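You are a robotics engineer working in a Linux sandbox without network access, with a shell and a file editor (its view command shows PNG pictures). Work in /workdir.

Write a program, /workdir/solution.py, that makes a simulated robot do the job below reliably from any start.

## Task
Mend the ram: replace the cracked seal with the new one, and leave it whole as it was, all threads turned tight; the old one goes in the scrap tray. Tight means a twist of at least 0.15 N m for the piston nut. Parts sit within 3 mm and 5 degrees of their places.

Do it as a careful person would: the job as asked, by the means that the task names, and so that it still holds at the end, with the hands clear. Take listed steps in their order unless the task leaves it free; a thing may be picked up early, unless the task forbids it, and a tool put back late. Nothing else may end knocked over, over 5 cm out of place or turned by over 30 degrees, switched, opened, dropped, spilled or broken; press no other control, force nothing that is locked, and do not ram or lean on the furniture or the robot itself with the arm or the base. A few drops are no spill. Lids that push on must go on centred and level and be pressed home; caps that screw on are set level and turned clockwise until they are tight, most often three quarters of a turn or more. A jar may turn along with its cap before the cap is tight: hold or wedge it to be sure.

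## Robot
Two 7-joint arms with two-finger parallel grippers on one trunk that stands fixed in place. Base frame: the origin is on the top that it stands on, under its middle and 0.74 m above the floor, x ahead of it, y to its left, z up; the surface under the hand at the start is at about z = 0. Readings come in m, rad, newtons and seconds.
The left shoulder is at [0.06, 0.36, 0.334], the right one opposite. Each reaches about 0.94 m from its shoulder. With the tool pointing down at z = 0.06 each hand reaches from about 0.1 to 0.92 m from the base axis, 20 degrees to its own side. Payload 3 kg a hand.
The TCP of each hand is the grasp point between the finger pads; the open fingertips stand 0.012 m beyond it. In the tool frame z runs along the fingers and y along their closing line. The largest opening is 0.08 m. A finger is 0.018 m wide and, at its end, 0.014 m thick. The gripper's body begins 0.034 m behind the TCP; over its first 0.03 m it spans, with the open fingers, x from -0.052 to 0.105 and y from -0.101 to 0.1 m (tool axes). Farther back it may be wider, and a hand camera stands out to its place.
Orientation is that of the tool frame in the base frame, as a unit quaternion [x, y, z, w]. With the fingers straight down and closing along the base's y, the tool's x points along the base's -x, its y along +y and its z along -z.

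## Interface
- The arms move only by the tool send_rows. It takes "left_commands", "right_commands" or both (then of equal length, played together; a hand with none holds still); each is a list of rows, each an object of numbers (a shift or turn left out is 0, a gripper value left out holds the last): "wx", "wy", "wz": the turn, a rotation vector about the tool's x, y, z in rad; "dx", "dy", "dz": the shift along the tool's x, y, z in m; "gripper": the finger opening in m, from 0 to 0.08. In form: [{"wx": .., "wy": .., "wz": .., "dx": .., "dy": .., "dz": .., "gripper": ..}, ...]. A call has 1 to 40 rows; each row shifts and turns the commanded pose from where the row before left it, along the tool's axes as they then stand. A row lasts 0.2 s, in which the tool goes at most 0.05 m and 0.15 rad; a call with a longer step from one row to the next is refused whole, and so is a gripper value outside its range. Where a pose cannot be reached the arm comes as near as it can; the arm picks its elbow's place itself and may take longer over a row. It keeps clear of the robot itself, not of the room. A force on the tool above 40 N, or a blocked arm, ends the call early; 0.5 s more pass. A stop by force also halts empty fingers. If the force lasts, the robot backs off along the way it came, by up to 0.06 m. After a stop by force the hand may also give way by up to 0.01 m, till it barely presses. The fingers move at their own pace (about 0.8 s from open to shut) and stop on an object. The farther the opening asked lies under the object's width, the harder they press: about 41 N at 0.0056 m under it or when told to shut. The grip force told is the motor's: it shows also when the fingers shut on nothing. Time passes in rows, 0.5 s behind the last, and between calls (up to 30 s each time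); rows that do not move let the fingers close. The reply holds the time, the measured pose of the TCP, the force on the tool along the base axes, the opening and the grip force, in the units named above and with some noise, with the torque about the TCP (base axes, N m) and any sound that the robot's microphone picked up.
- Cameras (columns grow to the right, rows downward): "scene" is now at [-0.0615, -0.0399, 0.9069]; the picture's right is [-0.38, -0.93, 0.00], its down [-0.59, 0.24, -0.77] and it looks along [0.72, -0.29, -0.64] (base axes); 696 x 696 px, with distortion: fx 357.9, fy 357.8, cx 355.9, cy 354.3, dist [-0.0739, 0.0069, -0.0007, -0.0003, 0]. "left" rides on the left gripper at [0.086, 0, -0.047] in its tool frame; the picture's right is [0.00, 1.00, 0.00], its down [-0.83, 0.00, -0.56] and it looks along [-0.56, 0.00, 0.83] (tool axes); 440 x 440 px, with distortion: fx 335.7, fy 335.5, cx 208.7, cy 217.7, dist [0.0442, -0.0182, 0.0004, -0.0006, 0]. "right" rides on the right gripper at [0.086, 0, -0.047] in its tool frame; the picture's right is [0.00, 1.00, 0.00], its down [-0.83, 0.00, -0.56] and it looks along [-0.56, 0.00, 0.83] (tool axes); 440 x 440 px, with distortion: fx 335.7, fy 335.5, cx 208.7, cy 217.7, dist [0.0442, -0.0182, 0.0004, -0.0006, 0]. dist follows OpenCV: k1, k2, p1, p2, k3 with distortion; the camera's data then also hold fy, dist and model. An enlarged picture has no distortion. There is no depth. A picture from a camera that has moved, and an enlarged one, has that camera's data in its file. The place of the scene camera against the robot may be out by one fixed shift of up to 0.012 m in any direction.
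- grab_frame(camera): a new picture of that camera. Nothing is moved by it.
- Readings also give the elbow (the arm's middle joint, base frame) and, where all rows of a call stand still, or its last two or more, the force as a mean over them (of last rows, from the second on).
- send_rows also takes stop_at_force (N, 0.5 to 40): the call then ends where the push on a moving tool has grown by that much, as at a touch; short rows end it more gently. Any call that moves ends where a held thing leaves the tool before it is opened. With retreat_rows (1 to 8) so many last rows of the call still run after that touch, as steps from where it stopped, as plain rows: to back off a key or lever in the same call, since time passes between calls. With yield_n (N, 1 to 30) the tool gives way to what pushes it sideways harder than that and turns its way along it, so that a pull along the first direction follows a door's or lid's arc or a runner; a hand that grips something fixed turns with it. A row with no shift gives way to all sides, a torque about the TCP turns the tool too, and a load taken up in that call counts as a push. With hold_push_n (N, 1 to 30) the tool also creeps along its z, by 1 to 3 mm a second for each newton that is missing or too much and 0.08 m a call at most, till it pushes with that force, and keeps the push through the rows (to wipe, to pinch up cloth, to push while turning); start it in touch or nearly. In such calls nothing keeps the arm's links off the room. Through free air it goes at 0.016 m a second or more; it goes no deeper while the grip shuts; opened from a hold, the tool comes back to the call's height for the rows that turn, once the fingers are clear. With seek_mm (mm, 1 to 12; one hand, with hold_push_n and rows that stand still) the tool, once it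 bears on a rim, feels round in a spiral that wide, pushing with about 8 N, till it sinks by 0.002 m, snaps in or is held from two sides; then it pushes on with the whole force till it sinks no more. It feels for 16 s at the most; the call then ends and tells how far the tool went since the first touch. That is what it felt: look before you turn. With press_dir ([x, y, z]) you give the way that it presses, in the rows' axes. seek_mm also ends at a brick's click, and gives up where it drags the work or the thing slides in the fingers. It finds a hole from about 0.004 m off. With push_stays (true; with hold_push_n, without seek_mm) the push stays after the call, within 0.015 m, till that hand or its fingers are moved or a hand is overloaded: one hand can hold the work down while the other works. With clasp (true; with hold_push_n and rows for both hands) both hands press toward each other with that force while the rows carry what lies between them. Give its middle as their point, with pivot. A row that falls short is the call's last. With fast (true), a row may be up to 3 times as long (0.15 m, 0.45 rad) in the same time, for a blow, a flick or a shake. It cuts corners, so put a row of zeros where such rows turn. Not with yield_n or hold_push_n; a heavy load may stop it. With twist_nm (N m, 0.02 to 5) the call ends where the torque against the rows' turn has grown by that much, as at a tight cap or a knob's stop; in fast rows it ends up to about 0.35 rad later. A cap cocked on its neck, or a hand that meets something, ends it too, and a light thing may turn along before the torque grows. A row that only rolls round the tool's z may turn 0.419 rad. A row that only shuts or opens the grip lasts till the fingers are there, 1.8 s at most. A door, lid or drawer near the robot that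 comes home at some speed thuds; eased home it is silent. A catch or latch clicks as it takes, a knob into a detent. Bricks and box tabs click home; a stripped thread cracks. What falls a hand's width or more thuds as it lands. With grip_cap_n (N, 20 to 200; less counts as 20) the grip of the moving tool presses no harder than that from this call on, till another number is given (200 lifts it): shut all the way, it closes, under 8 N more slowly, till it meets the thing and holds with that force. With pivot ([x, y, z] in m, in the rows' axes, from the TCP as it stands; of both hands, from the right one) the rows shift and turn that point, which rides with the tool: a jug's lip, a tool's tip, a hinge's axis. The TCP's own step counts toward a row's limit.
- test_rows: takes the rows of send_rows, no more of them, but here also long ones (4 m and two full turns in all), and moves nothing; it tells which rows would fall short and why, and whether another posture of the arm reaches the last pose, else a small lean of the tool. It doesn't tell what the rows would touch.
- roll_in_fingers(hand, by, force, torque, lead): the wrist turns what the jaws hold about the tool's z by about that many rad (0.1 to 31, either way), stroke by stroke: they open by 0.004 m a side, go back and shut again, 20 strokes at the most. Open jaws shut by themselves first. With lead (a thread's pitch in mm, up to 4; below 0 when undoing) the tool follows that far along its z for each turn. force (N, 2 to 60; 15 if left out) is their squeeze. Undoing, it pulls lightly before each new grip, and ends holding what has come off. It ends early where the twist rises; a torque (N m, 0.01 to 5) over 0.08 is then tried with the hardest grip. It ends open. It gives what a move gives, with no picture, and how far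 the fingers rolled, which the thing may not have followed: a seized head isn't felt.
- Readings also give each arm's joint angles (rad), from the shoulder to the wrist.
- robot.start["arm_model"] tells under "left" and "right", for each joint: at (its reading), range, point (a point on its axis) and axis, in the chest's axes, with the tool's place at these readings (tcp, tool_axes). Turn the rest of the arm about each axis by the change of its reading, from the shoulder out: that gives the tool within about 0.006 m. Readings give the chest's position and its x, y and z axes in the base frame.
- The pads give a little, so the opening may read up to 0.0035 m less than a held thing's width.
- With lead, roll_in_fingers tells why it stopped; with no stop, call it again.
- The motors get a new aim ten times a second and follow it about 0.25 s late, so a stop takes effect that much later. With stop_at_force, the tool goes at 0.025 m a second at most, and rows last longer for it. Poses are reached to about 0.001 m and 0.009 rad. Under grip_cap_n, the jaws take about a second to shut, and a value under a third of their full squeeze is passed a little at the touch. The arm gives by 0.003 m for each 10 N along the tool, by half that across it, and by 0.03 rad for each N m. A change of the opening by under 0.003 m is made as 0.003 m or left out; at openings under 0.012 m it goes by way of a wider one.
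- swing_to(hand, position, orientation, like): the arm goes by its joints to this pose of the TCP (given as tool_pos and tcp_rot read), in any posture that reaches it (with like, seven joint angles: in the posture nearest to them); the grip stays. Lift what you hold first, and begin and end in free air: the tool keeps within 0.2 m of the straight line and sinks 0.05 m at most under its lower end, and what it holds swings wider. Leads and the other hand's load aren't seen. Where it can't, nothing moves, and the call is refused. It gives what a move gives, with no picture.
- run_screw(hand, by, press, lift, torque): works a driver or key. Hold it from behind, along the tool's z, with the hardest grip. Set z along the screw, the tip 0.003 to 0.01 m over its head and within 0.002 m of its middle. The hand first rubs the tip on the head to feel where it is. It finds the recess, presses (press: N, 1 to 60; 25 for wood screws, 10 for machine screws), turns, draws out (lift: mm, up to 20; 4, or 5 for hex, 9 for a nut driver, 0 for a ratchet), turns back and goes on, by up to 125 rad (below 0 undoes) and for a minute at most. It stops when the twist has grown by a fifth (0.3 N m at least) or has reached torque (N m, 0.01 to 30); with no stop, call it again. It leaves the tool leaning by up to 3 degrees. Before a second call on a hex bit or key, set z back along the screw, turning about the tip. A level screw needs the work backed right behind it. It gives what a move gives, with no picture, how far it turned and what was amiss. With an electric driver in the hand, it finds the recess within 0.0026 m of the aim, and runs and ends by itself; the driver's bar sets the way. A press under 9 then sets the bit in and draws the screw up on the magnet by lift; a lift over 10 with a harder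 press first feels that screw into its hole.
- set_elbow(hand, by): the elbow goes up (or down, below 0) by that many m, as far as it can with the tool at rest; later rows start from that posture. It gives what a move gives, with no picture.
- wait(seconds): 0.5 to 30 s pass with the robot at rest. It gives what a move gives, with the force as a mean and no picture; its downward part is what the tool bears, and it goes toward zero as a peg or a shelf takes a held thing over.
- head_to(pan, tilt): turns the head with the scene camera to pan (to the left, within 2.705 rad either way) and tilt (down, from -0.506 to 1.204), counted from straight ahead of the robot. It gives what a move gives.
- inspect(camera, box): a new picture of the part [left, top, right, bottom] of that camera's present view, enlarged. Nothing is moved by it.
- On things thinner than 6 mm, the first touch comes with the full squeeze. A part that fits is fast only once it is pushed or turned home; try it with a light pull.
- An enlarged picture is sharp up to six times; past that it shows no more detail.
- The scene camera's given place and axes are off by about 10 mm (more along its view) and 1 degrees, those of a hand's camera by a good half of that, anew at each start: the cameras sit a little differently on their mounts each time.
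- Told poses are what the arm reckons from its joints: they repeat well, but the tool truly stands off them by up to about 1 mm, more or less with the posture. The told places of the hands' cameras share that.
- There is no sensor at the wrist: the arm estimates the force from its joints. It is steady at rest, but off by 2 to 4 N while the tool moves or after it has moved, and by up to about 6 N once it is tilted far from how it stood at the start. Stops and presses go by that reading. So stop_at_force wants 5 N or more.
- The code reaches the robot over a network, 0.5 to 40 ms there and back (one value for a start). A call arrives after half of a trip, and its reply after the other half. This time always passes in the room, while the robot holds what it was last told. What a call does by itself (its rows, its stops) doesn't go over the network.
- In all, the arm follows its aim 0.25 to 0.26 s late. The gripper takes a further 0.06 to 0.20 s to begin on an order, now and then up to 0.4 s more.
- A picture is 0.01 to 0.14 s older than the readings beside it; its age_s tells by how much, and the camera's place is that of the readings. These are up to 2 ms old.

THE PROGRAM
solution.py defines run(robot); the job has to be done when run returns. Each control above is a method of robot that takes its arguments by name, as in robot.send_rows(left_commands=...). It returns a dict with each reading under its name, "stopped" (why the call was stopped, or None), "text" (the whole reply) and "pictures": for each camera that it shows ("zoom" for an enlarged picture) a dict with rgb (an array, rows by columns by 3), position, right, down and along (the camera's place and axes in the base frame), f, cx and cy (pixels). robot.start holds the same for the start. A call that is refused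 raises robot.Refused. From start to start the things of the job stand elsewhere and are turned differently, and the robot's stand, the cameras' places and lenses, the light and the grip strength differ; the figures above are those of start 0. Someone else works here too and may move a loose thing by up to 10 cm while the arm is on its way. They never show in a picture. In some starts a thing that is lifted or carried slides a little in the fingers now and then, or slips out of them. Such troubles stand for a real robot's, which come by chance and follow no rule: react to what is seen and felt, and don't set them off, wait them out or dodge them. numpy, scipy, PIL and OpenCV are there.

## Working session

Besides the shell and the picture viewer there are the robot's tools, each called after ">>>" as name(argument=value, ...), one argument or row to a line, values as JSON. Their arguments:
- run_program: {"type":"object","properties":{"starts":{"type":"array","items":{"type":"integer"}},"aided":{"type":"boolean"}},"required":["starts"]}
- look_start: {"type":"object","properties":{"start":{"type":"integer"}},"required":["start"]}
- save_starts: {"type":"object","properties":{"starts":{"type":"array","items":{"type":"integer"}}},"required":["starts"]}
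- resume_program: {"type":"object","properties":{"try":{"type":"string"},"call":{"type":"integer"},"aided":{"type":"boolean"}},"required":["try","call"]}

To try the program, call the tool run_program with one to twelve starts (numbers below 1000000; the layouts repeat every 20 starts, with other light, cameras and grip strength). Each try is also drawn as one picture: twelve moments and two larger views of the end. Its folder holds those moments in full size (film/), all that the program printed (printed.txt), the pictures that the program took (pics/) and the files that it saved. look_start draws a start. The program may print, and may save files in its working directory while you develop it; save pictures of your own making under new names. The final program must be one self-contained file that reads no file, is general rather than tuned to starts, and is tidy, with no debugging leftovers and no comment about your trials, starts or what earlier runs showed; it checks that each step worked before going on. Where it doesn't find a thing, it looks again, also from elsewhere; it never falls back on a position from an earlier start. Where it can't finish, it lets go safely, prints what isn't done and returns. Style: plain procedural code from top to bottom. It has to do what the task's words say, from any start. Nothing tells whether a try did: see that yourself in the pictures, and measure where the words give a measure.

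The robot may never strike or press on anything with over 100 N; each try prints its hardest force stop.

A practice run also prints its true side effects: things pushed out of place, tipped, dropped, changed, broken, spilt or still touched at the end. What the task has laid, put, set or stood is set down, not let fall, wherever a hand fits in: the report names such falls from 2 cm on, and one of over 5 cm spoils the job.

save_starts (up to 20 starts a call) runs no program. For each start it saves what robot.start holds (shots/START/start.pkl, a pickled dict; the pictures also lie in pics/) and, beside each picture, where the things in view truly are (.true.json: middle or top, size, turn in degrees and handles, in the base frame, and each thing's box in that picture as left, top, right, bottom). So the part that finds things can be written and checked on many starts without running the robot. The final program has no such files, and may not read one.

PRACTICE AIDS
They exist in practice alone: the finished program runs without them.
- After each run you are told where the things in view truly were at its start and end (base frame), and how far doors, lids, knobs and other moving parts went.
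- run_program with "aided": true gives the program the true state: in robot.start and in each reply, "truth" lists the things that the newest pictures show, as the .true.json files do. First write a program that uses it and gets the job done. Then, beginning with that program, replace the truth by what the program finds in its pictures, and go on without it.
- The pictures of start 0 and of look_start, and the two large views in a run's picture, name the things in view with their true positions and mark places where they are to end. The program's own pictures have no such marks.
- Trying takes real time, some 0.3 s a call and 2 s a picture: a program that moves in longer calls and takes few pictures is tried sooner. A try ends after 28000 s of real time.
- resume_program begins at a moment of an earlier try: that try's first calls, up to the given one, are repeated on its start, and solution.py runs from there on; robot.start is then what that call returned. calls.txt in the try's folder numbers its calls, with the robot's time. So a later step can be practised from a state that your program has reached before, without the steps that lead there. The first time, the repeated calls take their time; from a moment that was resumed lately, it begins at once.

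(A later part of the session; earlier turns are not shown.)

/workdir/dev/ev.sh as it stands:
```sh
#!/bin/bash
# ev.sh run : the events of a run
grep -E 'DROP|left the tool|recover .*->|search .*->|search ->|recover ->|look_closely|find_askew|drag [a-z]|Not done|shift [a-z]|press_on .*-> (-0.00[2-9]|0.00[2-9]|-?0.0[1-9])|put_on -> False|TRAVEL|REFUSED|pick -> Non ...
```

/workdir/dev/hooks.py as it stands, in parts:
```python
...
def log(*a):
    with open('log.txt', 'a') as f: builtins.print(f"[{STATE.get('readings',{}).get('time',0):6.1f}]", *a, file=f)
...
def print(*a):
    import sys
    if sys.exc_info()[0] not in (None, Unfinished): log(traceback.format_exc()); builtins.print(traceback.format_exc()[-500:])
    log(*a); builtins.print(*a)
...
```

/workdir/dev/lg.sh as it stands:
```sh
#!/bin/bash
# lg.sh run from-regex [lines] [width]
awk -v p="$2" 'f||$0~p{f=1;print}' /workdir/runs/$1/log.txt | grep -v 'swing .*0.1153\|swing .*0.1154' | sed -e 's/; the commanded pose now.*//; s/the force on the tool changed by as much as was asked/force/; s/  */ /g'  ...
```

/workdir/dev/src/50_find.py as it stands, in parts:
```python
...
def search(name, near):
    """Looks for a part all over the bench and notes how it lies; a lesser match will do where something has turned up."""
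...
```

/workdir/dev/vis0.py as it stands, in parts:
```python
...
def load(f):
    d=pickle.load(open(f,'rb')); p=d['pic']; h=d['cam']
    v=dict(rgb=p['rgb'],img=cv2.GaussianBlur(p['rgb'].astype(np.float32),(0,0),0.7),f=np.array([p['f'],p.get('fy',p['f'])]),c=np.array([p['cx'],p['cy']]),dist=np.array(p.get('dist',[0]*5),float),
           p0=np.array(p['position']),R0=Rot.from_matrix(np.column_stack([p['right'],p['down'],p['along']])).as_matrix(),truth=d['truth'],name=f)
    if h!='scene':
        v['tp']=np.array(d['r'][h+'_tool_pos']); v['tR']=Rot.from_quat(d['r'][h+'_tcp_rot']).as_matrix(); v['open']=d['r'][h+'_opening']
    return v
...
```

>>> run_program(
  starts=[2,3,5,8,9,10,13,15,16,17,18,19],
  aided=true,
)

```text
start 2: the program ran to its end; ended at 1682 s after 908 calls; force stops 3, the hardest at 69 N; side effects: none; picture: runs/025_start2/film.png
truly, at the start (base frame, m): guide ring middle [0.29, 0.0, 0.072], turned -90.0 degrees; new seal middle [0.294, 0.126, 0.005], turned 64.0 degrees; backing ring middle [0.29, 0.0, 0.095], turned -90.0 degrees; guide ring middle [0.29, 0.0, 0.102], turned -90.0 degrees; piston plate middle [0.29, 0.0, 0.112], turned -90.0 degrees; buffer ring middle [0.29, 0.0, 0.121], turned -90.0 degrees; cushion sleeve middle [0.29, 0.0, 0.135], turned -90.0 degrees; thick washer middle [0.29, 0.0, 0.148], turned -90.0 degrees; piston nut middle [0.29, 0.0, 0.157], turned -90.0 degrees; cracked seal middle [0.29, 0.0, 0.087], turned -90.0 degrees; ram scrap top [0.282, -0.245, 0.004], turned -78.0 degrees; leaflet middle [0.615, 0.118, 0.133], turned -88.0 degrees
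truly, at the end (base frame, m): piston body middle [0.29, 0.0, 0.083], turned -103.0 degrees; guide ring middle [0.29, 0.0, 0.072], turned -91.0 degrees; backing ring middle [0.29, 0.0, 0.079], turned -91.0 degrees; new seal middle [0.29, 0.0, 0.087], turned 18.0 degrees; backing ring middle [0.29, 0.0, 0.095], turned -20.0 degrees; guide ring middle [0.29, 0.0, 0.102], turned 169.0 degrees; piston plate middle [0.29, 0.0, 0.111], turned -120.0 degrees; buffer ring middle [0.29, 0.0, 0.121], turned -1.0 degrees; cushion sleeve middle [0.29, 0.0, 0.135], turned -135.0 degrees; thick washer middle [0.29, -0.001, 0.148], turned -107.0 degrees; piston nut middle [0.29, 0.0, 0.157], turned 68.0 degrees; cracked seal middle [0.283, -0.246, 0.009], turned -148.0 degrees; ram scrap top [0.282, -0.245, 0.004], turned -78.0 degrees; piston middle [0.21, -1.04, 0.036], turned -90.0 degrees; piston middle [0.21, -1.08, 0.036], turned -90.0 degrees; piston middle [0.25, -1.06, 0.036], turned -90.0 degrees
The ram is whole again, with the new seal; the cracked one lies in the scrap tray.

start 3: the program ran to its end; ended at 2894 s after 1557 calls; force stops 1, the hardest at 42 N; side effects: ram washer is still touched; picture: runs/025_start3/film.png
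truly, at the start (base frame, m): new seal middle [0.259, 0.074, 0.013], turned 70.0 degrees; guide ring middle [0.29, -0.2, 0.102], turned -90.0 degrees; piston plate middle [0.29, -0.2, 0.112], turned -90.0 degrees; buffer ring middle [0.29, -0.2, 0.121], turned -90.0 degrees; thick washer middle [0.29, -0.2, 0.148], turned -90.0 degrees; piston nut middle [0.29, -0.2, 0.157], turned -90.0 degrees; cracked seal middle [0.29, -0.2, 0.087], turned -90.0 degrees; ram scrap top [0.274, -0.544, 0.004], turned -85.0 degrees; leaflet middle [0.546, -0.072, 0.133], turned -83.0 degrees; scrap tray middle [0.274, -0.544, 0.016], turned -85.0 degrees
truly, at the end (base frame, m): new seal middle [0.29, -0.201, 0.087], turned -47.0 degrees; guide ring middle [0.29, -0.2, 0.102], turned -72.0 degrees; piston plate middle [0.29, -0.2, 0.112], turned -98.0 degrees; buffer ring middle [0.29, -0.2, 0.121], turned 87.0 degrees; cushion sleeve middle [0.29, -0.2, 0.136], turned -124.0 degrees; thick washer middle [0.072, -0.264, 0.016], turned 142.0 degrees; piston nut middle [0.15, -0.18, 0.007], turned -120.0 degrees; cracked seal middle [0.287, -0.545, 0.009], turned 151.0 degrees; ram scrap top [0.274, -0.544, 0.004], turned -85.0 degrees
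Not done: the thick washer is not to be found. Not on the rod: thick washer, piston nut. The cracked seal is in the scrap tray.

start 5: the program ran to its end; ended at 488 s after 218 calls; force stops 0; side effects: none; picture: runs/025_start5/film.png
truly, at the start (base frame, m): piston body middle [0.29, -0.2, 0.083], turned -90.0 degrees; guide ring middle [0.29, -0.2, 0.072], turned -90.0 degrees; backing ring middle [0.29, -0.2, 0.079], turned -90.0 degrees; new seal middle [0.354, -0.066, 0.005], turned -140.0 degrees; backing ring middle [0.29, -0.2, 0.095], turned -90.0 degrees; guide ring middle [0.29, -0.2, 0.102], turned -90.0 degrees; piston plate middle [0.29, -0.2, 0.112], turned -90.0 degrees; buffer ring middle [0.29, -0.2, 0.121], turned -90.0 degrees; cushion sleeve middle [0.29, -0.2, 0.135], turned -90.0 degrees; thick washer middle [0.29, -0.2, 0.148], turned -90.0 degrees; piston nut middle [0.29, -0.2, 0.157], turned -90.0 degrees; cracked seal middle [0.29, -0.2, 0.087], turned -90.0 degrees; ram scrap top [0.407, -0.482, 0.004], turned -66.0 degrees; leaflet middle [0.59, -0.112, 0.133], turned -85.0 degrees; scrap tray middle [0.407, -0.482, 0.016], turned -66.0 degrees
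truly, at the end (base frame, m): piston body middle [0.29, -0.2, 0.083], turned -90.0 degrees; guide ring middle [0.29, -0.2, 0.072], turned -90.0 degrees; backing ring middle [0.29, -0.2, 0.079], turned -90.0 degrees; new seal middle [0.354, -0.066, 0.005], turned -140.0 degrees; backing ring middle [0.29, -0.2, 0.095], turned -90.0 degrees; guide ring middle [0.29, -0.2, 0.102], turned -90.0 degrees; piston plate middle [0.29, -0.2, 0.112], turned -90.0 degrees; buffer ring middle [0.29, -0.2, 0.121], turned -90.0 degrees; cushion sleeve middle [0.332, -0.193, 0.025], turned -75.0 degrees; thick washer middle [0.12, -0.089, 0.003], turned -85.0 degrees; piston nut middle [0.13, -0.271, 0.011], turned -43.0 degrees; cracked seal middle [0.29, -0.2, 0.087], turned -90.0 degrees; ram scrap top [0.407, -0.482, 0.004], turned -66.0 degrees
Not done: the cushion sleeve lies where no hand gets at it. Not on the rod: new seal, thick washer, cushion sleeve, piston nut. The cracked seal is not in the scrap tray.

start 8: the program ran to its end; ended at 1867 s after 1146 calls; force stops 16, the hardest at 67 N; side effects: none; picture: runs/025_start8/film.png
truly, at the start (base frame, m): new seal middle [0.298, -0.079, 0.005], turned 129.0 degrees; guide ring middle [0.276, -0.219, 0.102], turned -45.0 degrees; piston plate middle [0.276, -0.219, 0.112], turned -45.0 degrees; buffer ring middle [0.276, -0.219, 0.121], turned -45.0 degrees; thick washer middle [0.276, -0.219, 0.148], turned -45.0 degrees; piston nut middle [0.276, -0.219, 0.157], turned -45.0 degrees; cracked seal middle [0.276, -0.219, 0.087], turned -45.0 degrees; ram scrap top [0.56, -0.454, 0.004], turned -54.0 degrees; leaflet middle [0.48, 0.045, 0.133], turned -38.0 degrees; scrap tray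 middle [0.56, -0.454, 0.016], turned -54.0 degrees
truly, at the end (base frame, m): piston body middle [0.276, -0.219, 0.083], turned -34.0 degrees; guide ring middle [0.275, -0.219, 0.072], turned -33.0 degrees; backing ring middle [0.276, -0.22, 0.079], turned -35.0 degrees; new seal middle [0.276, -0.219, 0.087], turned -95.0 degrees; backing ring middle [0.276, -0.219, 0.095], turned -28.0 degrees; guide ring middle [0.276, -0.22, 0.102], turned -45.0 degrees; piston plate middle [0.276, -0.219, 0.111], turned -60.0 degrees; buffer ring middle [0.276, -0.219, 0.121], turned 70.0 degrees; cushion sleeve middle [0.276, -0.219, 0.135], turned -92.0 degrees; thick washer middle [0.276, -0.219, 0.148], turned 72.0 degrees; piston nut middle [0.276, -0.219, 0.157], turned -67.0 degrees; cracked seal middle [0.562, -0.453, 0.009], turned -77.0 degrees; ram scrap top [0.56, -0.454, 0.004], turned -54.0 degrees
The ram is whole again, with the new seal; the cracked one lies in the scrap tray.

start 9: the program ran to its end; ended at 1828 s after 1098 calls; force stops 0; side effects: none; picture: runs/025_start9/film.png
truly, at the start (base frame, m): piston body middle [0.29, -0.2, 0.083], turned -90.0 degrees; guide ring middle [0.29, -0.2, 0.072], turned -90.0 degrees; new seal middle [0.374, -0.245, 0.005], turned 160.0 degrees; backing ring middle [0.29, -0.2, 0.095], turned -90.0 degrees; guide ring middle [0.29, -0.2, 0.102], turned -90.0 degrees; piston plate middle [0.29, -0.2, 0.112], turned -90.0 degrees; buffer ring middle [0.29, -0.2, 0.121], turned -90.0 degrees; cushion sleeve middle [0.29, -0.2, 0.135], turned -90.0 degrees; thick washer middle [0.29, -0.2, 0.148], turned -90.0 degrees; piston nut middle [0.29, -0.2, 0.157], turned -90.0 degrees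; cracked seal middle [0.29, -0.2, 0.087], turned -90.0 degrees; ram scrap top [0.336, -0.391, 0.004], turned -55.0 degrees; scrap tray middle [0.336, -0.391, 0.016], turned -55.0 degrees; leaflet middle [0.554, -0.237, 0.133], turned -91.0 degrees
truly, at the end (base frame, m): piston body middle [0.29, -0.2, 0.083], turned -88.0 degrees; backing ring middle [0.29, -0.2, 0.079], turned -88.0 degrees; new seal middle [0.29, -0.2, 0.087], turned -148.0 degrees; backing ring middle [0.29, -0.2, 0.095], turned -24.0 degrees; guide ring middle [0.29, -0.2, 0.102], turned -171.0 degrees; piston plate middle [0.29, -0.2, 0.111], turned 45.0 degrees; buffer ring middle [0.29, -0.2, 0.121], turned -45.0 degrees; cushion sleeve middle [0.29, -0.2, 0.135], turned 19.0 degrees; thick washer middle [0.29, -0.2, 0.148], turned 14.0 degrees; piston nut middle [0.29, -0.2, 0.157], turned -124.0 degrees; cracked seal middle [0.346, -0.386, 0.009], turned -153.0 degrees; ram scrap top [0.336, -0.391, 0.004], turned -55.0 degrees
The ram is whole again, with the new seal; the cracked one lies in the scrap tray.

start 10: the program ran to its end; ended at 1177 s after 667 calls; force stops 6, the hardest at 56 N; side effects: none; picture: runs/025_start10/film.png
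truly, at the start (base frame, m): guide ring middle [0.29, -0.2, 0.072], turned -90.0 degrees; new seal middle [0.246, 0.005, 0.014], turned 107.0 degrees; backing ring middle [0.29, -0.2, 0.095], turned -90.0 degrees; guide ring middle [0.29, -0.2, 0.102], turned -90.0 degrees; piston plate middle [0.29, -0.2, 0.112], turned -90.0 degrees; buffer ring middle [0.29, -0.2, 0.121], turned -90.0 degrees; cushion sleeve middle [0.29, -0.2, 0.135], turned -90.0 degrees; thick washer middle [0.29, -0.2, 0.148], turned -90.0 degrees; piston nut middle [0.29, -0.2, 0.157], turned -90.0 degrees; cracked seal middle [0.29, -0.2, 0.087], turned -90.0 degrees; ram scrap top [0.393, -0.555, 0.004], turned -119.0 degrees; leaflet middle [0.508, -0.026, 0.133], turned -94.0 degrees; scrap tray middle [0.393, -0.555, 0.016], turned -119.0 degrees; seal block middle [0.283, -0.031, 0.008], turned -103.0 degrees
truly, at the end (base frame, m): piston body middle [0.29, -0.2, 0.083], turned -110.0 degrees; guide ring middle [0.29, -0.2, 0.072], turned -113.0 degrees; backing ring middle [0.29, -0.2, 0.079], turned -111.0 degrees; new seal middle [0.118, -0.089, 0.005], turned 141.0 degrees; backing ring middle [0.206, 0.154, 0.003], turned 30.0 degrees; guide ring middle [0.27, -0.389, 0.004], turned -114.0 degrees; piston plate middle [0.45, -0.301, 0.005], turned -31.0 degrees; buffer ring middle [0.359, 0.06, 0.005], turned 60.0 degrees; cushion sleeve middle [0.15, 0.059, 0.01], turned -150.0 degrees; thick washer middle [0.269, 0.089, 0.003], turned -1.0 degrees; piston nut middle [0.329, -0.36, 0.007], turned -90.0 degrees; cracked seal middle [0.295, -0.201, 0.105], turned -95.0 degrees; ram scrap top [0.393, -0.555, 0.004], turned -119.0 degrees
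Not done: the cracked seal does not come off. Not on the rod: new seal, thick washer, cushion sleeve, buffer ring, piston plate, guide ring, backing ring, piston nut. The cracked seal is not in the scrap tray.

start 13: the program ran to its end; ended at 1559 s after 873 calls; force stops 0; side effects: none; picture: runs/025_start13/film.png
truly, at the start (base frame, m): piston body middle [0.55, -0.06, 0.083], turned 0.0 degrees; guide ring middle [0.55, -0.06, 0.072], turned 0.0 degrees; backing ring middle [0.55, -0.06, 0.079], turned 0.0 degrees; new seal middle [0.467, -0.046, 0.014], turned -32.0 degrees; backing ring middle [0.55, -0.06, 0.095], turned 0.0 degrees; guide ring middle [0.55, -0.06, 0.102], turned 0.0 degrees; piston plate middle [0.55, -0.06, 0.112], turned 0.0 degrees; buffer ring middle [0.55, -0.06, 0.121], turned 0.0 degrees; cushion sleeve middle [0.55, -0.06, 0.135], turned 0.0 degrees; thick washer middle [0.55, -0.06, 0.148], turned 0.0 degrees; piston nut middle [0.55, -0.06, 0.157], turned 0.0 degrees; cracked seal middle [0.55, -0.06, 0.087], turned 0.0 degrees; ram scrap top [0.765, -0.039, 0.004], turned 39.0 degrees; leaflet middle [0.393, 0.273, 0.133], turned 0.0 degrees; seal block middle [0.302, 0.046, 0.008], turned 27.0 degrees
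truly, at the end (base frame, m): piston body middle [0.55, -0.061, 0.083], turned 1.0 degrees; guide ring middle [0.55, -0.061, 0.072], turned 1.0 degrees; backing ring middle [0.55, -0.061, 0.079], turned 1.0 degrees; new seal middle [0.55, -0.061, 0.087], turned -29.0 degrees; backing ring middle [0.55, -0.061, 0.095], turned -16.0 degrees; guide ring middle [0.55, -0.061, 0.102], turned 62.0 degrees; piston plate middle [0.55, -0.06, 0.111], turned -62.0 degrees; buffer ring middle [0.55, -0.06, 0.121], turned 36.0 degrees; cushion sleeve middle [0.55, -0.061, 0.135], turned -4.0 degrees; thick washer middle [0.55, -0.06, 0.148], turned 25.0 degrees; piston nut middle [0.55, -0.06, 0.157], turned -21.0 degrees; cracked seal middle [0.765, -0.04, 0.009], turned -37.0 degrees; ram scrap top [0.765, -0.039, 0.004], turned 39.0 degrees
The ram is whole again, with the new seal; the cracked one lies in the scrap tray.

start 15: the program ran to its end; ended at 1597 s after 899 calls; force stops 0; side effects: none; picture: runs/025_start15/film.png
truly, at the start (base frame, m): piston body middle [0.55, -0.06, 0.083], turned 0.0 degrees; guide ring middle [0.55, -0.06, 0.072], turned 0.0 degrees; backing ring middle [0.55, -0.06, 0.079], turned 0.0 degrees; new seal middle [0.447, -0.028, 0.005], turned 3.0 degrees; backing ring middle [0.55, -0.06, 0.095], turned 0.0 degrees; guide ring middle [0.55, -0.06, 0.102], turned 0.0 degrees; piston plate middle [0.55, -0.06, 0.112], turned 0.0 degrees; buffer ring middle [0.55, -0.06, 0.121], turned 0.0 degrees; cushion sleeve middle [0.55, -0.06, 0.135], turned 0.0 degrees; thick washer middle [0.55, -0.06, 0.148], turned 0.0 degrees; piston nut middle [0.55, -0.06, 0.157], turned 0.0 degrees; cracked seal middle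 [0.55, -0.06, 0.087], turned 0.0 degrees; ram scrap top [0.823, -0.002, 0.004], turned -29.0 degrees; leaflet middle [0.475, 0.172, 0.133], turned 10.0 degrees
truly, at the end (base frame, m): piston body middle [0.55, -0.06, 0.083], turned 0.0 degrees; guide ring middle [0.55, -0.06, 0.072], turned 0.0 degrees; backing ring middle [0.55, -0.061, 0.079], turned -1.0 degrees; new seal middle [0.55, -0.06, 0.087], turned -26.0 degrees; backing ring middle [0.549, -0.06, 0.095], turned -38.0 degrees; guide ring middle [0.55, -0.06, 0.102], turned -28.0 degrees; piston plate middle [0.55, -0.06, 0.111], turned 14.0 degrees; buffer ring middle [0.55, -0.06, 0.121], turned -16.0 degrees; cushion sleeve middle [0.55, -0.06, 0.135], turned 15.0 degrees; thick washer middle [0.55, -0.06, 0.148], turned 13.0 degrees; piston nut middle [0.55, -0.06, 0.157], turned -23.0 degrees; cracked seal middle [0.821, -0.004, 0.009], turned 159.0 degrees; ram scrap top [0.823, -0.002, 0.004], turned -29.0 degrees
The ram is whole again, with the new seal; the cracked one lies in the scrap tray.

start 16: the program ran to its end; ended at 1043 s after 632 calls; force stops 0; side effects: none; picture: runs/025_start16/film.png
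truly, at the start (base frame, m): piston body middle [0.276, -0.148, 0.083], turned -45.0 degrees; guide ring middle [0.276, -0.148, 0.072], turned -45.0 degrees; new seal middle [0.171, 0.009, 0.013], turned -69.0 degrees; backing ring middle [0.276, -0.148, 0.095], turned -45.0 degrees; guide ring middle [0.276, -0.148, 0.102], turned -45.0 degrees; piston plate middle [0.276, -0.148, 0.112], turned -45.0 degrees; buffer ring middle [0.276, -0.148, 0.121], turned -45.0 degrees; cushion sleeve middle [0.276, -0.148, 0.135], turned -45.0 degrees; thick washer middle [0.276, -0.148, 0.148], turned -45.0 degrees; piston nut middle [0.276, -0.148, 0.157], turned -45.0 degrees; cracked seal middle [0.276, -0.148, 0.087], turned -45.0 degrees; ram scrap top [0.357, -0.368, 0.004], turned -48.0 degrees; leaflet middle [0.4, 0.089, 0.133], turned -32.0 degrees; scrap tray middle [0.357, -0.368, 0.016], turned -48.0 degrees
truly, at the end (base frame, m): piston body middle [0.276, -0.148, 0.083], turned -44.0 degrees; guide ring middle [0.276, -0.148, 0.072], turned -44.0 degrees; backing ring middle [0.276, -0.148, 0.079], turned -44.0 degrees; new seal middle [0.419, -0.24, 0.005], turned 19.0 degrees; backing ring middle [0.51, -0.361, 0.003], turned 24.0 degrees; guide ring middle [0.33, 0.36, 0.004], turned 179.0 degrees; piston plate middle [0.57, -0.24, 0.005], turned 150.0 degrees; buffer ring middle [0.179, -0.301, 0.005], turned 38.0 degrees; cushion sleeve middle [0.631, -0.21, 0.01], turned 151.0 degrees; thick washer middle [0.57, -0.331, 0.003], turned 60.0 degrees; piston nut middle [0.526, -0.173, 0.007], turned -33.0 degrees; cracked seal middle [0.118, -0.181, 0.005], turned 74.0 degrees; ram scrap top [0.357, -0.368, 0.004], turned -48.0 degrees
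Not done: the cracked seal could not be picked up. Not on the rod: new seal, thick washer, cushion sleeve, buffer ring, piston plate, guide ring, backing ring, piston nut. The cracked seal is not in the scrap tray.

start 17: the program ran to its end; ended at 883 s after 409 calls; force stops 0; side effects: ram sleeve on the floor; picture: runs/025_start17/film.png
truly, at the start (base frame, m): new seal middle [0.154, -0.076, 0.013], turned -59.0 degrees; guide ring middle [0.276, -0.219, 0.102], turned -45.0 degrees; piston plate middle [0.276, -0.219, 0.112], turned -45.0 degrees; buffer ring middle [0.276, -0.219, 0.121], turned -45.0 degrees; thick washer middle [0.276, -0.219, 0.148], turned -45.0 degrees; piston nut middle [0.276, -0.219, 0.157], turned -45.0 degrees; cracked seal middle [0.276, -0.219, 0.087], turned -45.0 degrees; ram scrap top [0.355, -0.476, 0.004], turned -12.0 degrees; leaflet middle [0.425, -0.005, 0.133], turned -29.0 degrees; scrap tray middle [0.355, -0.476, 0.016], turned -12.0 degrees
truly, at the end (base frame, m): piston body middle [0.276, -0.219, 0.083], turned -45.0 degrees; guide ring middle [0.276, -0.219, 0.072], turned -45.0 degrees; backing ring middle [0.276, -0.219, 0.079], turned -45.0 degrees; new seal middle [0.419, -0.3, 0.005], turned -28.0 degrees; backing ring middle [0.276, -0.219, 0.095], turned -45.0 degrees; guide ring middle [0.276, -0.219, 0.102], turned -45.0 degrees; piston plate middle [0.276, -0.219, 0.112], turned -45.0 degrees; buffer ring middle [0.276, -0.219, 0.121], turned -45.0 degrees; cushion sleeve middle [6.929, -1.802, -0.727], turned -17.0 degrees; thick washer middle [0.12, -0.18, 0.003], turned 30.0 degrees; piston nut middle [0.359, -0.361, 0.007], turned -1.0 degrees; cracked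 seal middle [0.276, -0.219, 0.087], turned -45.0 degrees; ram scrap top [0.355, -0.476, 0.004], turned -12.0 degrees
Not done: the cushion sleeve is not to be found. Not on the rod: new seal, thick washer, cushion sleeve, piston nut. The cracked seal is not in the scrap tray.

start 18: the program ran to its end; ended at 2253 s after 1231 calls; force stops 0; side effects: none; picture: runs/025_start18/film.png
truly, at the start (base frame, m): guide ring middle [0.29, 0.1, 0.072], turned -90.0 degrees; new seal middle [0.397, 0.284, 0.012], turned 90.0 degrees; backing ring middle [0.29, 0.1, 0.095], turned -90.0 degrees; guide ring middle [0.29, 0.1, 0.102], turned -90.0 degrees; piston plate middle [0.29, 0.1, 0.112], turned -90.0 degrees; buffer ring middle [0.29, 0.1, 0.121], turned -90.0 degrees; cushion sleeve middle [0.29, 0.1, 0.135], turned -90.0 degrees; thick washer middle [0.29, 0.1, 0.148], turned -90.0 degrees; piston nut middle [0.29, 0.1, 0.157], turned -90.0 degrees; cracked seal middle [0.29, 0.1, 0.087], turned -90.0 degrees; ram scrap top [0.173, -0.146, 0.004], turned -70.0 degrees; leaflet middle [0.606, 0.061, 0.133], turned -89.0 degrees
truly, at the end (base frame, m): piston body middle [0.271, -0.057, 0.023], turned 4.0 degrees; guide ring middle [0.271, -0.057, 0.012], turned 15.0 degrees; backing ring middle [0.271, -0.057, 0.019], turned 8.0 degrees; new seal middle [0.266, -0.058, 0.045], turned 115.0 degrees; backing ring middle [0.39, -0.209, 0.003], turned -149.0 degrees; guide ring middle [0.305, 0.395, 0.004], turned -129.0 degrees; piston plate middle [0.469, 0.139, 0.005], turned 175.0 degrees; buffer ring middle [0.3, -0.21, 0.005], turned -90.0 degrees; cushion sleeve middle [0.123, -0.056, 0.013], turned -7.0 degrees;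 thick washer middle [0.239, 0.33, 0.003], turned 90.0 degrees; piston nut middle [0.239, 0.24, 0.007], turned -60.0 degrees; cracked seal middle [0.181, -0.141, 0.009], turned -43.0 degrees; ram scrap top [0.173, -0.146, 0.004], turned -70.0 degrees; piston middle [0.21, -0.94, 0.036], turned -90.0 degrees; piston middle [0.21, -0.98, 0.036], turned -90.0 degrees; piston middle [0.25, -0.96, 0.036], turned -90.0 degrees
Not done: the new seal is not to be found. Not on the rod: new seal, thick washer, cushion sleeve, buffer ring, piston plate, guide ring, backing ring, piston nut. The cracked seal is in the scrap tray.

start 19: the program ran to its end; ended at 1384 s after 753 calls; force stops 2, the hardest at 61 N; side effects: none; picture: runs/025_start19/film.png
truly, at the start (base frame, m): piston body middle [0.55, -0.06, 0.083], turned 0.0 degrees; guide ring middle [0.55, -0.06, 0.072], turned 0.0 degrees; backing ring middle [0.55, -0.06, 0.079], turned 0.0 degrees; new seal middle [0.474, 0.031, 0.005], turned 92.0 degrees; backing ring middle [0.55, -0.06, 0.095], turned 0.0 degrees; guide ring middle [0.55, -0.06, 0.102], turned 0.0 degrees; piston plate middle [0.55, -0.06, 0.112], turned 0.0 degrees; buffer ring middle [0.55, -0.06, 0.121], turned 0.0 degrees; cushion sleeve middle [0.55, -0.06, 0.135], turned 0.0 degrees; thick washer middle [0.55, -0.06, 0.148], turned 0.0 degrees; piston nut middle [0.55, -0.06, 0.157], turned 0.0 degrees; cracked seal middle [0.55, -0.06, 0.087], turned 0.0 degrees; ram scrap top [0.814, -0.135, 0.004], turned -35.0 degrees; leaflet middle [0.394, 0.204, 0.133], turned 1.0 degrees
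truly, at the end (base frame, m): piston body middle [0.708, -0.241, 0.023], turned -39.0 degrees; guide ring middle [0.708, -0.241, 0.012], turned -31.0 degrees; backing ring middle [0.708, -0.241, 0.019], turned -36.0 degrees; new seal middle [0.54, -0.209, 0.005], turned 59.0 degrees; backing ring middle [0.81, 0.09, 0.003], turned -2.0 degrees; guide ring middle [0.689, 0.0, 0.004], turned -179.0 degrees; piston plate middle [0.271, -0.029, 0.005], turned 30.0 degrees; buffer ring middle [0.421, -0.299, 0.005], turned -30.0 degrees; cushion sleeve middle [0.33, 0.031, 0.01], turned -1.0 degrees; thick washer middle [0.39, -0.03, 0.003], turned 0.0 degrees; piston nut middle [0.629, -0.21, 0.007], turned -31.0 degrees; cracked seal middle [0.713, -0.241, 0.046], turned -22.0 degrees; ram scrap top [0.814, -0.135, 0.004], turned -35.0 degrees
Not done: the cracked seal is not to be found. Not on the rod: new seal, thick washer, cushion sleeve, buffer ring, piston plate, guide ring, backing ring, piston nut. The cracked seal is not in the scrap tray.
```

```bash
cd /workdir && for s in 10 19 18; do echo "=== $s"; dev/ev.sh 025_start$s 135 | grep -i 'seal\|NATURAL' | head -14; done
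```

```text
=== 10
[107.7] look_closely new seal [0.244 0.003 0.018] -> (0.885 ([0.246 0.004 0.014] tilt20)) TRUE [0.246, 0.005, 0.014] y107.0 t21
[107.7] shift new seal (left 0.837) @78
[699.7] DROP over rod cracked seal [0.009 -0.000 0. ] TRUE [0.294, -0.2, 0.106] y-90.0 t29
[710.5] find_askew cracked seal -> None TRUE [0.294, -0.2, 0.106] y-90.0 t29
[733.4] press_on left cracked seal 15 -> 0.010 TRUE [0.295, -0.2, 0.105] y-94.0 t33
[775.8] #407 NATURAL
[796.4] find_askew cracked seal -> None TRUE [0.295, -0.2, 0.106] y-97.0 t33
[821.1] press_on left cracked seal 15 -> 0.007 TRUE [0.295, -0.201, 0.105] y-107.0 t37
[865.7] #465 NATURAL
[885.0] find_askew cracked seal -> None TRUE [0.297, -0.2, 0.108] y-98.0 t31
[909.5] press_on left cracked seal 15 -> 0.007 TRUE [0.295, -0.201, 0.105] y-103.0 t38
[949.3] #521 NATURAL
[969.2] find_askew cracked seal -> None TRUE [0.296, -0.201, 0.107] y-97.0 t34
[991.7] press_on left cracked seal 15 -> 0.007 TRUE [0.295, -0.201, 0.105] y-98.0 t37
=== 19
[114.4] look_closely new seal [0.473 0.030 0.005 ] -> (0.913 ([0.473 0.031 0.005] tilt0)) TRUE [0.474, 0.031, 0.005] y92.0 t0
[114.4] shift new seal (left 0.837) @71
[162.4] look_closely new seal [0.486 0.036 0.007 ] -> (0.288 ([0.530 0.053 0.024 ] tilt55)) TRUE [0.554, 0.06, 0.005] y89.0 t0
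[185.1] look_closely new seal [0.443 0. 0.007] -> (0.416 ([0.491 -0.027 0.005 ] tilt0)) TRUE [0.554, 0.06, 0.005] y89.0 t0
[198.6] look_closely new seal [0.562 0.065 0.007 ] -> (0.951 ([0.553 0.059 0.005] tilt0)) TRUE [0.554, 0.06, 0.005] y89.0 t0
[198.6] shift new seal (left 0.837) @114
[845.3] DROP over rod cracked seal [0.007 -0.002 0. ] TRUE [0.555, -0.064, 0.107] y2.0 t25
[855.4] find_askew cracked seal -> ([0.554 -0.064 0.107] tilt26) TRUE [0.555, -0.064, 0.107] y2.0 t25
[855.4] shift cracked seal @447
[891.2] find_askew cracked seal -> None TRUE [0.551, -0.057, 0.105] y63.0 t23
[924.4] press_on left cracked seal 15 -> 0.015 TRUE [0.55, -0.058, 0.105] y72.0 t23
[982.9] find_askew cracked seal -> ([0.548 -0.056 0.106] tilt34) TRUE [0.549, -0.055, 0.106] y72.0 t37
[982.9] shift cracked seal @524
[1040.3] look_closely cracked seal [0.663 -0.240 0.007 ] -> (0.547 ([0.723 -0.237 0.005 ] tilt0)) TRUE [0.713, -0.241, 0.046] y-22.0 t3
=== 18
[124.5] look_closely new seal [0.396 0.283 0.015] -> (0.950 ([0.396 0.284 0.013 ] tilt17)) TRUE [0.397, 0.284, 0.012] y90.0 t17
[124.5] shift new seal (right 0.837) @78
[410.6] #170 NATURAL
[641.5] #319 NATURAL
[760.7] DROP over rod cracked seal [0.005 0.009 0. ] TRUE [0.288, 0.096, 0.105] y-87.0 t31
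[771.2] find_askew cracked seal -> ([0.287 0.097 0.107] tilt33) TRUE [0.288, 0.096, 0.105] y-87.0 t31
[771.2] shift cracked seal @410
[812.2] find_askew cracked seal -> None TRUE [0.288, 0.096, 0.105] y-87.0 t31
[836.6] press_on right cracked seal 15 -> 0.005 TRUE [0.288, 0.096, 0.105] y-87.0 t35
[984.4] DROP over rod new seal [-0.000 0.003 0. ] TRUE [0.29, 0.103, 0.105] y25.0 t28
[995.5] find_askew new seal -> ([0.289 0.104 0.106 ] tilt27) TRUE [0.29, 0.103, 0.105] y25.0 t28
[995.5] shift new seal (right 0.837) @550
[1020.5] DROP over rod new seal [0.001 0.007 0. ] TRUE [0.291, 0.103, 0.106] y20.0 t25
[1033.0] find_askew new seal -> ([0.289 0.104 0.105] tilt24) TRUE [0.291, 0.103, 0.106] y20.0 t25
```

```bash
cd /workdir && grep -h 'find_askew' runs/025*/log.txt | sed -e 's/  */ /g; s/\[ /[/g' | cut -c9-130
```

```text
find_askew guide ring -> ([0.2953 -0.1982 0.1051] tilt9) TRUE [0.295, -0.197, 0.107] y-86.0 t16 13s
find_askew backing ring -> ([0.2865 -0.2059 0.1043] tilt19) TRUE [0.285, -0.205, 0.105] y-86.0 t27 9s
find_askew cracked seal -> None TRUE [0.294, -0.2, 0.106] y-90.0 t29 6s
find_askew cracked seal -> None TRUE [0.295, -0.2, 0.106] y-97.0 t33 7s
find_askew cracked seal -> None TRUE [0.297, -0.2, 0.108] y-98.0 t31 7s
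find_askew cracked seal -> None TRUE [0.296, -0.201, 0.107] y-97.0 t34 7s
 find_askew cracked seal -> None TRUE [0.296, -0.201, 0.107] y-97.0 t36 7s
 find_askew cracked seal -> None TRUE [0.296, -0.2, 0.109] y-87.0 t36 7s
find_askew cracked seal -> None TRUE [0.693, 0.11, 0.005] y-31.0 t0 12s
find_askew guide ring -> ([0.5469 -0.0522 0.1063] tilt22) TRUE [0.547, -0.051, 0.107] y-15.0 t22 6s
find_askew guide ring -> None TRUE [0.443, -0.025, 0.004] y77.0 t0 9s
find_askew backing ring -> None TRUE [0.551, -0.06, 0.095] y-2.0 t0 19s
find_askew cracked seal -> ([0.5541 -0.0573 0.1058] tilt25) TRUE [0.554, -0.056, 0.107] y-10.0 t27 6s
find_askew cracked seal -> None TRUE [0.699, -0.129, 0.005] y8.0 t180 7s
find_askew backing ring -> None TRUE [0.276, -0.148, 0.095] y-52.0 t0 7s
find_askew cracked seal -> ([0.2783 -0.151 0.1003] tilt22) TRUE [0.278, -0.153, 0.105] y-46.0 t37 9s
find_askew cracked seal -> ([0.2873 0.0975 0.1071] tilt33) TRUE [0.288, 0.096, 0.105] y-87.0 t31 7s
find_askew cracked seal -> None TRUE [0.288, 0.096, 0.105] y-87.0 t31 14s
find_askew new seal -> ([0.2894 0.1042 0.106 ] tilt27) TRUE [0.29, 0.103, 0.105] y25.0 t28 9s
 find_askew new seal -> ([0.2898 0.1043 0.1052] tilt24) TRUE [0.291, 0.103, 0.106] y20.0 t25 9s
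find_askew guide ring -> ([0.5438 -0.0669 0.1068] tilt17) TRUE [0.544, -0.066, 0.107] y0.0 t19 13s
find_askew backing ring -> None TRUE [0.55, -0.063, 0.104] y-2.0 t23 14s
find_askew cracked seal -> ([0.5546 -0.0646 0.1075] tilt26) TRUE [0.555, -0.064, 0.107] y2.0 t25 6s
find_askew cracked seal -> None TRUE [0.551, -0.057, 0.105] y63.0 t23 8s
find_askew cracked seal -> ([0.5485 -0.0562 0.1063] tilt34) TRUE [0.549, -0.055, 0.106] y72.0 t37 6s
find_askew guide ring -> None TRUE [0.29, 0.0, 0.102] y-86.0 t0 13s
find_askew backing ring -> ([0.2974 -0.0018 0.1057] tilt29) TRUE [0.298, -0.002, 0.105] y-94.0 t29 13s
find_askew cracked seal -> None TRUE [0.296, 0.002, 0.107] y-116.0 t30 12s
find_askew cracked seal -> ([0.2947 -0.0007 0.1054] tilt37) TRUE [0.295, 0.0, 0.105] y-155.0 t38 7s
 find_askew backing ring -> None TRUE [0.29, 0.0, 0.095] y-19.0 t0 14s
find_askew backing ring -> ([0.2871 -0.2017 0.1068] tilt24) TRUE [0.287, -0.203, 0.105] y-85.0 t25 8s
find_askew backing ring -> None TRUE [0.29, -0.2, 0.095] y-99.0 t0 10s
find_askew new seal -> ([0.2932 -0.1989 0.1079] tilt25) TRUE [0.294, -0.2, 0.107] y56.0 t27 12s
find_askew backing ring -> ([0.2845 -0.2017 0.1058] tilt27) TRUE [0.284, -0.203, 0.105] y-83.0 t27 8s
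find_askew backing ring -> None TRUE [0.29, -0.201, 0.095] y-86.0 t0 10s
find_askew cracked seal -> ([0.2813 -0.2182 0.1108] tilt29) TRUE [0.28, -0.218, 0.109] y-47.0 t30 6s
find_askew cracked seal -> ([0.277 -0.2099 0.1088] tilt17) TRUE [0.276, -0.21, 0.108] y-8.0 t20 8s
find_askew new seal -> ([0.282 -0.2191 0.108 ] tilt28) TRUE [0.281, -0.219, 0.108] y44.0 t30 17s
find_askew new seal -> None TRUE [0.271, -0.221, 0.106] y54.0 t34 11s
find_askew guide ring -> ([0.3004 -0.203 0.1073] tilt21) TRUE [0.299, -0.202, 0.107] y-92.0 t21 7s
find_askew backing ring -> None TRUE [0.289, -0.201, 0.103] y-92.0 t20 7s
find_askew cracked seal -> ([0.2931 -0.1965 0.1097] tilt26) TRUE [0.292, -0.195, 0.108] y-90.0 t26 6s
find_askew backing ring -> ([0.2871 -0.2055 0.1049] tilt21) TRUE [0.285, -0.205, 0.105] y-88.0 t28 7s
find_askew backing ring -> ([0.2866 -0.2068 0.1048] tilt24) TRUE [0.285, -0.206, 0.104] y-86.0 t29 10s
 find_askew guide ring -> None TRUE [0.12, -0.121, 0.052] y-124.0 t3 6s
 find_askew guide ring -> ([0.2967 -0.2009 0.1068] tilt15) TRUE [0.295, -0.2, 0.107] y128.0 t165 10s
```

```bash
cd /workdir && python - <<'E'
import re,glob,numpy as np
RAM={2:(.29,0),3:(.29,-.2),9:(.29,-.2),10:(.29,-.2),8:(.276,-.219),13:(.55,-.06),15:(.55,-.06),19:(.55,-.06),16:(.276,-.148),18:(.29,.1)}
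for s,ram in RAM.items():
    L=open(f'runs/025_start{s}/log.txt').read().split('\n')
    for i,l in enumerate(L):
        m=re.search(r'find_askew (.*?) -> \(.*TRUE (\[.*?\]) y\S+ t(\d+)',l)
        if not m: continue
        T=np.array(eval(m[2])); off=T[:2]-ram; az=None; out=''
        for k in L[i+1:i+14]:
            a=re.search(r'first_reached.*-> <(\w+) c(\S+) az(\S+) l(\S+)',k)
            if a and az is None: az=float(a[3]); out+=f' {a[1][0]} l{a[4]} rel{abs((az-np.degrees(np.arctan2(off[1],off[0]))+180)%360-180):.0f}'
            a=re.search(r'close_on .*-> (\w+) TRUE.* t(\d+) .*op(\S+) F(\[.*?\])',k)
            if a: out+=f' close {a[1]} t{a[2]} op{a[3]} F{a[4]}'
            if 'stopped' in k: out+=' STOP'
            a=re.search(r'pick -> (\w+) TRUE (\[.*?\]) y\S+ t(\d+)',k)
            if a: out+=f' pick {a[1]} z{eval(a[2])[2]} t{a[3]}'; break
            if 'recover' in k and '->' not in k: out+=' RECOVER'; break
        print(s,l[1:7],m[1][:7],'t'+m[3],out)
E
```

```text
2  760.6 backing t29  r l65 rel177 close True t29 op0.0483 F[-3.0, 0.1, 2.7] pick right z0.198 t28
2  972.0 cracked t38  r l61 rel167 close True t38 op0.0496 F[-0.8, 0.0, 1.2] pick right z0.199 t37
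3  568.3 backing t25  l l54 rel73 close True t10 op0.041 F[0.7, -0.3, 0.9] STOP RECOVER
3  817.9 new sea t27  l l49 rel163 close True t27 op0.0497 F[-3.5, -0.7, 0.3] pick left z0.198 t26
3  929.8 backing t27  l l67 rel90 close True t25 op0.0483 F[2.1, 0.2, -0.3] STOP RECOVER
9  615.9 guide r t21  l l43 rel136 close True t21 op0.0487 F[0.0, 1.0, 2.4] pick left z0.198 t17
9  806.6 cracked t26  l l58 rel121 close True t25 op0.0494 F[-2.0, -1.8, 1.8] pick left z0.197 t26
9  947.4 backing t28  l l55 rel73 close True t27 op0.0485 F[-0.6, 0.7, 4.0] pick left z0.198 t27
9  993.0 backing t29  l l47 rel83 close True t28 op0.0487 F[-1.5, 1.0, 2.4] pick left z0.199 t28
9 1180.7 guide r t165  l l46 rel117 close True t166 op0.0487 F[-2.2, 1.2, 1.3] pick left z0.2 t166
10  524.6 guide r t16  l l45 rel165 close True t17 op0.0486 F[0.1, 1.6, 5.4] pick left z0.2 t17
10  593.5 backing t27  l l54 rel76 close True t26 op0.0484 F[-1.3, -1.7, 0.9] pick left z0.2 t27
8  724.6 cracked t30  l l52 rel48 close True t20 op0.0139 F[4.0, -16.9, 14.0] STOP pick left z0.108 t20
8  772.5 cracked t20  r l65 rel179 close True t20 op0.0493 F[0.4, -1.6, -0.6] pick right z0.197 t20
8  887.0 new sea t30  l l52 rel165 close True t30 op0.0499 F[-0.9, -0.4, 0.5] pick left z0.2 t31
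13  864.2 guide r t22  r l43 rel130 close True t22 op0.0484 F[1.2, 0.0, 0.5] pick right z0.2 t20
15  703.2 cracked t27  r l49 rel172 close True t28 op0.0502 F[-1.0, -1.3, 1.4] pick right z0.201 t28
19  643.7 guide r t19  l l53 rel150 close True t20 op0.0489 F[1.4, -0.8, 2.0] pick left z0.2 t19
19  855.4 cracked t25  r l50 rel179 close True t25 op0.0496 F[0.0, -0.4, -0.5] pick right z0.199 t26
19  982.9 cracked t37  r l46 rel176 close True t37 op0.0498 F[-2.7, 1.2, 2.4] pick right z0.199 t36
16  753.3 cracked t37  l l58 rel175 close True t37 op0.05 F[-5.2, -2.6, 1.6] pick left z0.205 t37
18  771.2 cracked t31  l l77 rel99 RECOVER
18  995.5 new sea t28  r l51 rel172 close True t28 op0.0496 F[-1.9, 1.0, -1.1] pick right z0.199 t28
18 1033.0 new sea t25  r l60 rel170 close True t25 op0.0498 F[-0.5, 3.0, -1.0] pick right z0.199 t26
```

```bash
cd /workdir && dev/lg.sh 025_start19 '^.[ ]*855.4.*shift' 42 170; python - <<'E'
import pickle,glob
for run in ('025_start19','025_start18'):
    last=None
    for f in sorted(glob.glob(f'/workdir/runs/{run}/s*.pkl')):
        D=pickle.load(open(f,'rb'))
        t=[x['centre'] for x in D['truth'] if x['name']=='piston body']
        if t and t!=last: print(run,f.split('/')[-1],D['r']['time'],t); last=t
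E
```

```text
[ 855.4] shift cracked seal @447
[ 855.4] pick cracked seal (<right c0.9 az140 l50 [ 0.5596 -0.0678 0.1191]> <right c0.9 az139 l62 [ 0.5604 -0.0683 0.1191]> ..229) @447
[ 864.2] first_reached (<right c0.9 az140 l50 [ 0.5596 -0.0678 0.1191]> <right c0.9 az139 l62 [ 0.5604 -0.0683 0.1191]> ..229) -> <right c0.9 az140 l50 [ 0.5596 -0.0678 0
[ 873.7] close_on right cracked seal ([ 0.5552 -0.0646 0.1077] tilt26) -> True TRUE [0.555, -0.064, 0.107] y1.0 t25 p[ 0.5609 -0.0676 0.1193] op0.0496 F[0.0, -0.4, -0.5] 
[ 875.8] pick -> right TRUE [0.555, -0.064, 0.199] y2.0 t26 17s
[ 875.8] park right None @460
[ 878.0] #462 send_rows: stopped in row 5 (right hand): the force on the tool passed its limit at 61 N (the readings are from after the stop); the commanded pose is now t
[ 878.0] TRAVEL FAILED right [0.6903 0.0893 0.0683] [ 0.607 1.05 -0.0978 1.1442 0.6155 0.9672 1.3804] at [ 0.572 -0.0679 0.2183] [ 0.702 0.606 -0.489 1.616 0.841 1.674 0.
[ 878.0] first_reached (<right c2.2 az112 l24 [0.6903 0.0893 0.0183]> <right c2.2 az142 l24 [ 0.6606 -0.2705 0.0183]> ..357) -> None 4s
[ 878.0] park -> False p[ 0.572 -0.0679 0.2183] op0.0127 F[2.9, -6.3, 5.9] 5s
[ 878.0] recover cracked seal [ 0.572 -0.0679 0.2183] @462
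[ 891.2] find_askew cracked seal -> None TRUE [0.551, -0.057, 0.105] y63.0 t23 8s
[ 906.8] first_reached (<left c0.2 az45 l48 [ 0.5476 -0.0632 0.0992]> <left c0.2 az60 l48 [ 0.5482 -0.0636 0.0992]> ..20) -> <left c0.2 az45 l48 [ 0.5476 -0.0632 0.0992]>
[ 920.3] #485 send_rows: stopped in row 8 (left hand): force
[ 922.5] #486 send_rows: stopped in row 8 (left hand): force
[ 922.5] bear_down left 0.0910 15 -> 0.0153 p[ 0.5528 -0.0671 0.122 ] op0.0407 F[-0.2, -1.0, 3.6] 16s
[ 924.4] press_on left cracked seal 15 -> 0.0153 TRUE [0.55, -0.058, 0.105] y72.0 t23 p[ 0.5474 -0.0632 0.2053] op0.0407 F[1.2, 1.4, 0.6] 19s
[ 924.4] recover -> None TRUE [0.55, -0.058, 0.105] y72.0 t23 40s
[ 924.4] shift -> None TRUE [0.55, -0.058, 0.105] y72.0 t23 68s
[ 924.4] pull_off cracked seal @487
[ 931.9] first_reached (<left c0.9 az0 l70 [ 0.5415 -0.0611 0.0626]>) -> <left c0.9 az0 l70 [ 0.5415 -0.0611 0.0626]> 
[ 959.1] close_on right cracked seal ([ 0.55 -0.0607 0.1023] tilt0) -> True TRUE [0.551, -0.057, 0.106] y71.0 t25 p[ 0.556 -0.0616 0.116 ] op0.0393 F[-1.3, -5.2, 4.3] 37s
[ 961.4] #507 send_rows: stopped in row 9 (right hand): the force on the tool passed its limit at 45 N (the readings are from after the stop); the commanded pose is now t
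[ 972.9] pull_off -> right TRUE [0.549, -0.055, 0.106] y72.0 t37 74s
[ 972.9] recover cracked seal [ 0.555 -0.0606 0.1974] @514
[ 982.9] find_askew cracked seal -> ([ 0.5485 -0.0562 0.1063] tilt34) TRUE [0.549, -0.055, 0.106] y72.0 t37 6s
[ 982.9] recover -> None TRUE [0.549, -0.055, 0.106] y72.0 t37 8s
[ 982.9] shift cracked seal @524
[ 982.9] pick cracked seal (<right c1.1 az-75 l46 [ 0.5475 -0.0498 0.1164]> <right c1.1 az-65 l46 [ 0.5474 -0.0498 0.1164]> ..208) @524
[ 993.7] first_reached (<right c1.1 az-75 l46 [ 0.5475 -0.0498 0.1164]> <right c1.1 az-65 l46 [ 0.5474 -0.0498 0.1164]> ..208) -> <right c1.1 az-75 l46 [ 0.5475 -0.0498 0
[1003.1] close_on right cracked seal ([ 0.5487 -0.0554 0.1063] tilt34) -> True TRUE [0.549, -0.055, 0.106] y72.0 t37 p[ 0.5483 -0.0492 0.1157] op0.0498 F[-2.7, 1.2, 2.4] 
[1005.2] pick -> right TRUE [0.548, -0.055, 0.199] y71.0 t36 18s
[1005.2] park right None @537
[1011.4] first_reached (<right c2.3 az-165 l12 [ 0.6898 -0.2401 0.0163]> <right c2.3 az-105 l12 [ 0.66 -0.2702 0.0163]> ..359) -> <right c2.3 az-165 l12 [ 0.6898 -0.2401 
[1012.6] #541 send_rows: stopped in row 2 (right hand): force
[1014.1] #542 send_rows: stopped in row 5 (right hand): force
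[1014.1] bear_down right 0.0491 5 -> 0.0488 TRUE [0.691, -0.24, 0.053] y-12.0 t7 p[ 0.6909 -0.2401 0.0651] op0.0498 F[0.3, -0.9, -2.5] 3s
[1015.9] find_flat (#72) cracked seal [ 0.6911 -0.24 0.005 ] -> (0.0000 None) TRUE [0.713, -0.241, 0.046] y-22.0 t31 
[1015.9] set_down <right c2.3 az-165 l12 [ 0.6898 -0.2401 0.0163]> -> False 9s
[1015.9] park -> False p[ 0.6895 -0.2404 0.0661] op0.0598 F[0.3, -0.7, -0.5] 33s
[1015.9] recover cracked seal [ 0.6895 -0.2404 0.0661] @545
[1017.8] search cracked seal [ 0.6895 -0.2404 0.0661] @547
025_start19 s001_overview.pkl 10.5 [[0.55, -0.06, 0.083]]
025_start19 s072_set_down.pkl 1015.9 [[0.708, -0.241, 0.023]]
025_start18 s001_overview.pkl 10.3 [[0.29, 0.1, 0.083]]
025_start18 s080_set_down.pkl 1065.8 [[0.275, -0.054, 0.023]]
025_start18 s099_set_down.pkl 1250.0 [[0.272, -0.062, 0.023]]
025_start18 s123_overview.pkl 1494.3 [[0.271, -0.057, 0.023]]
```

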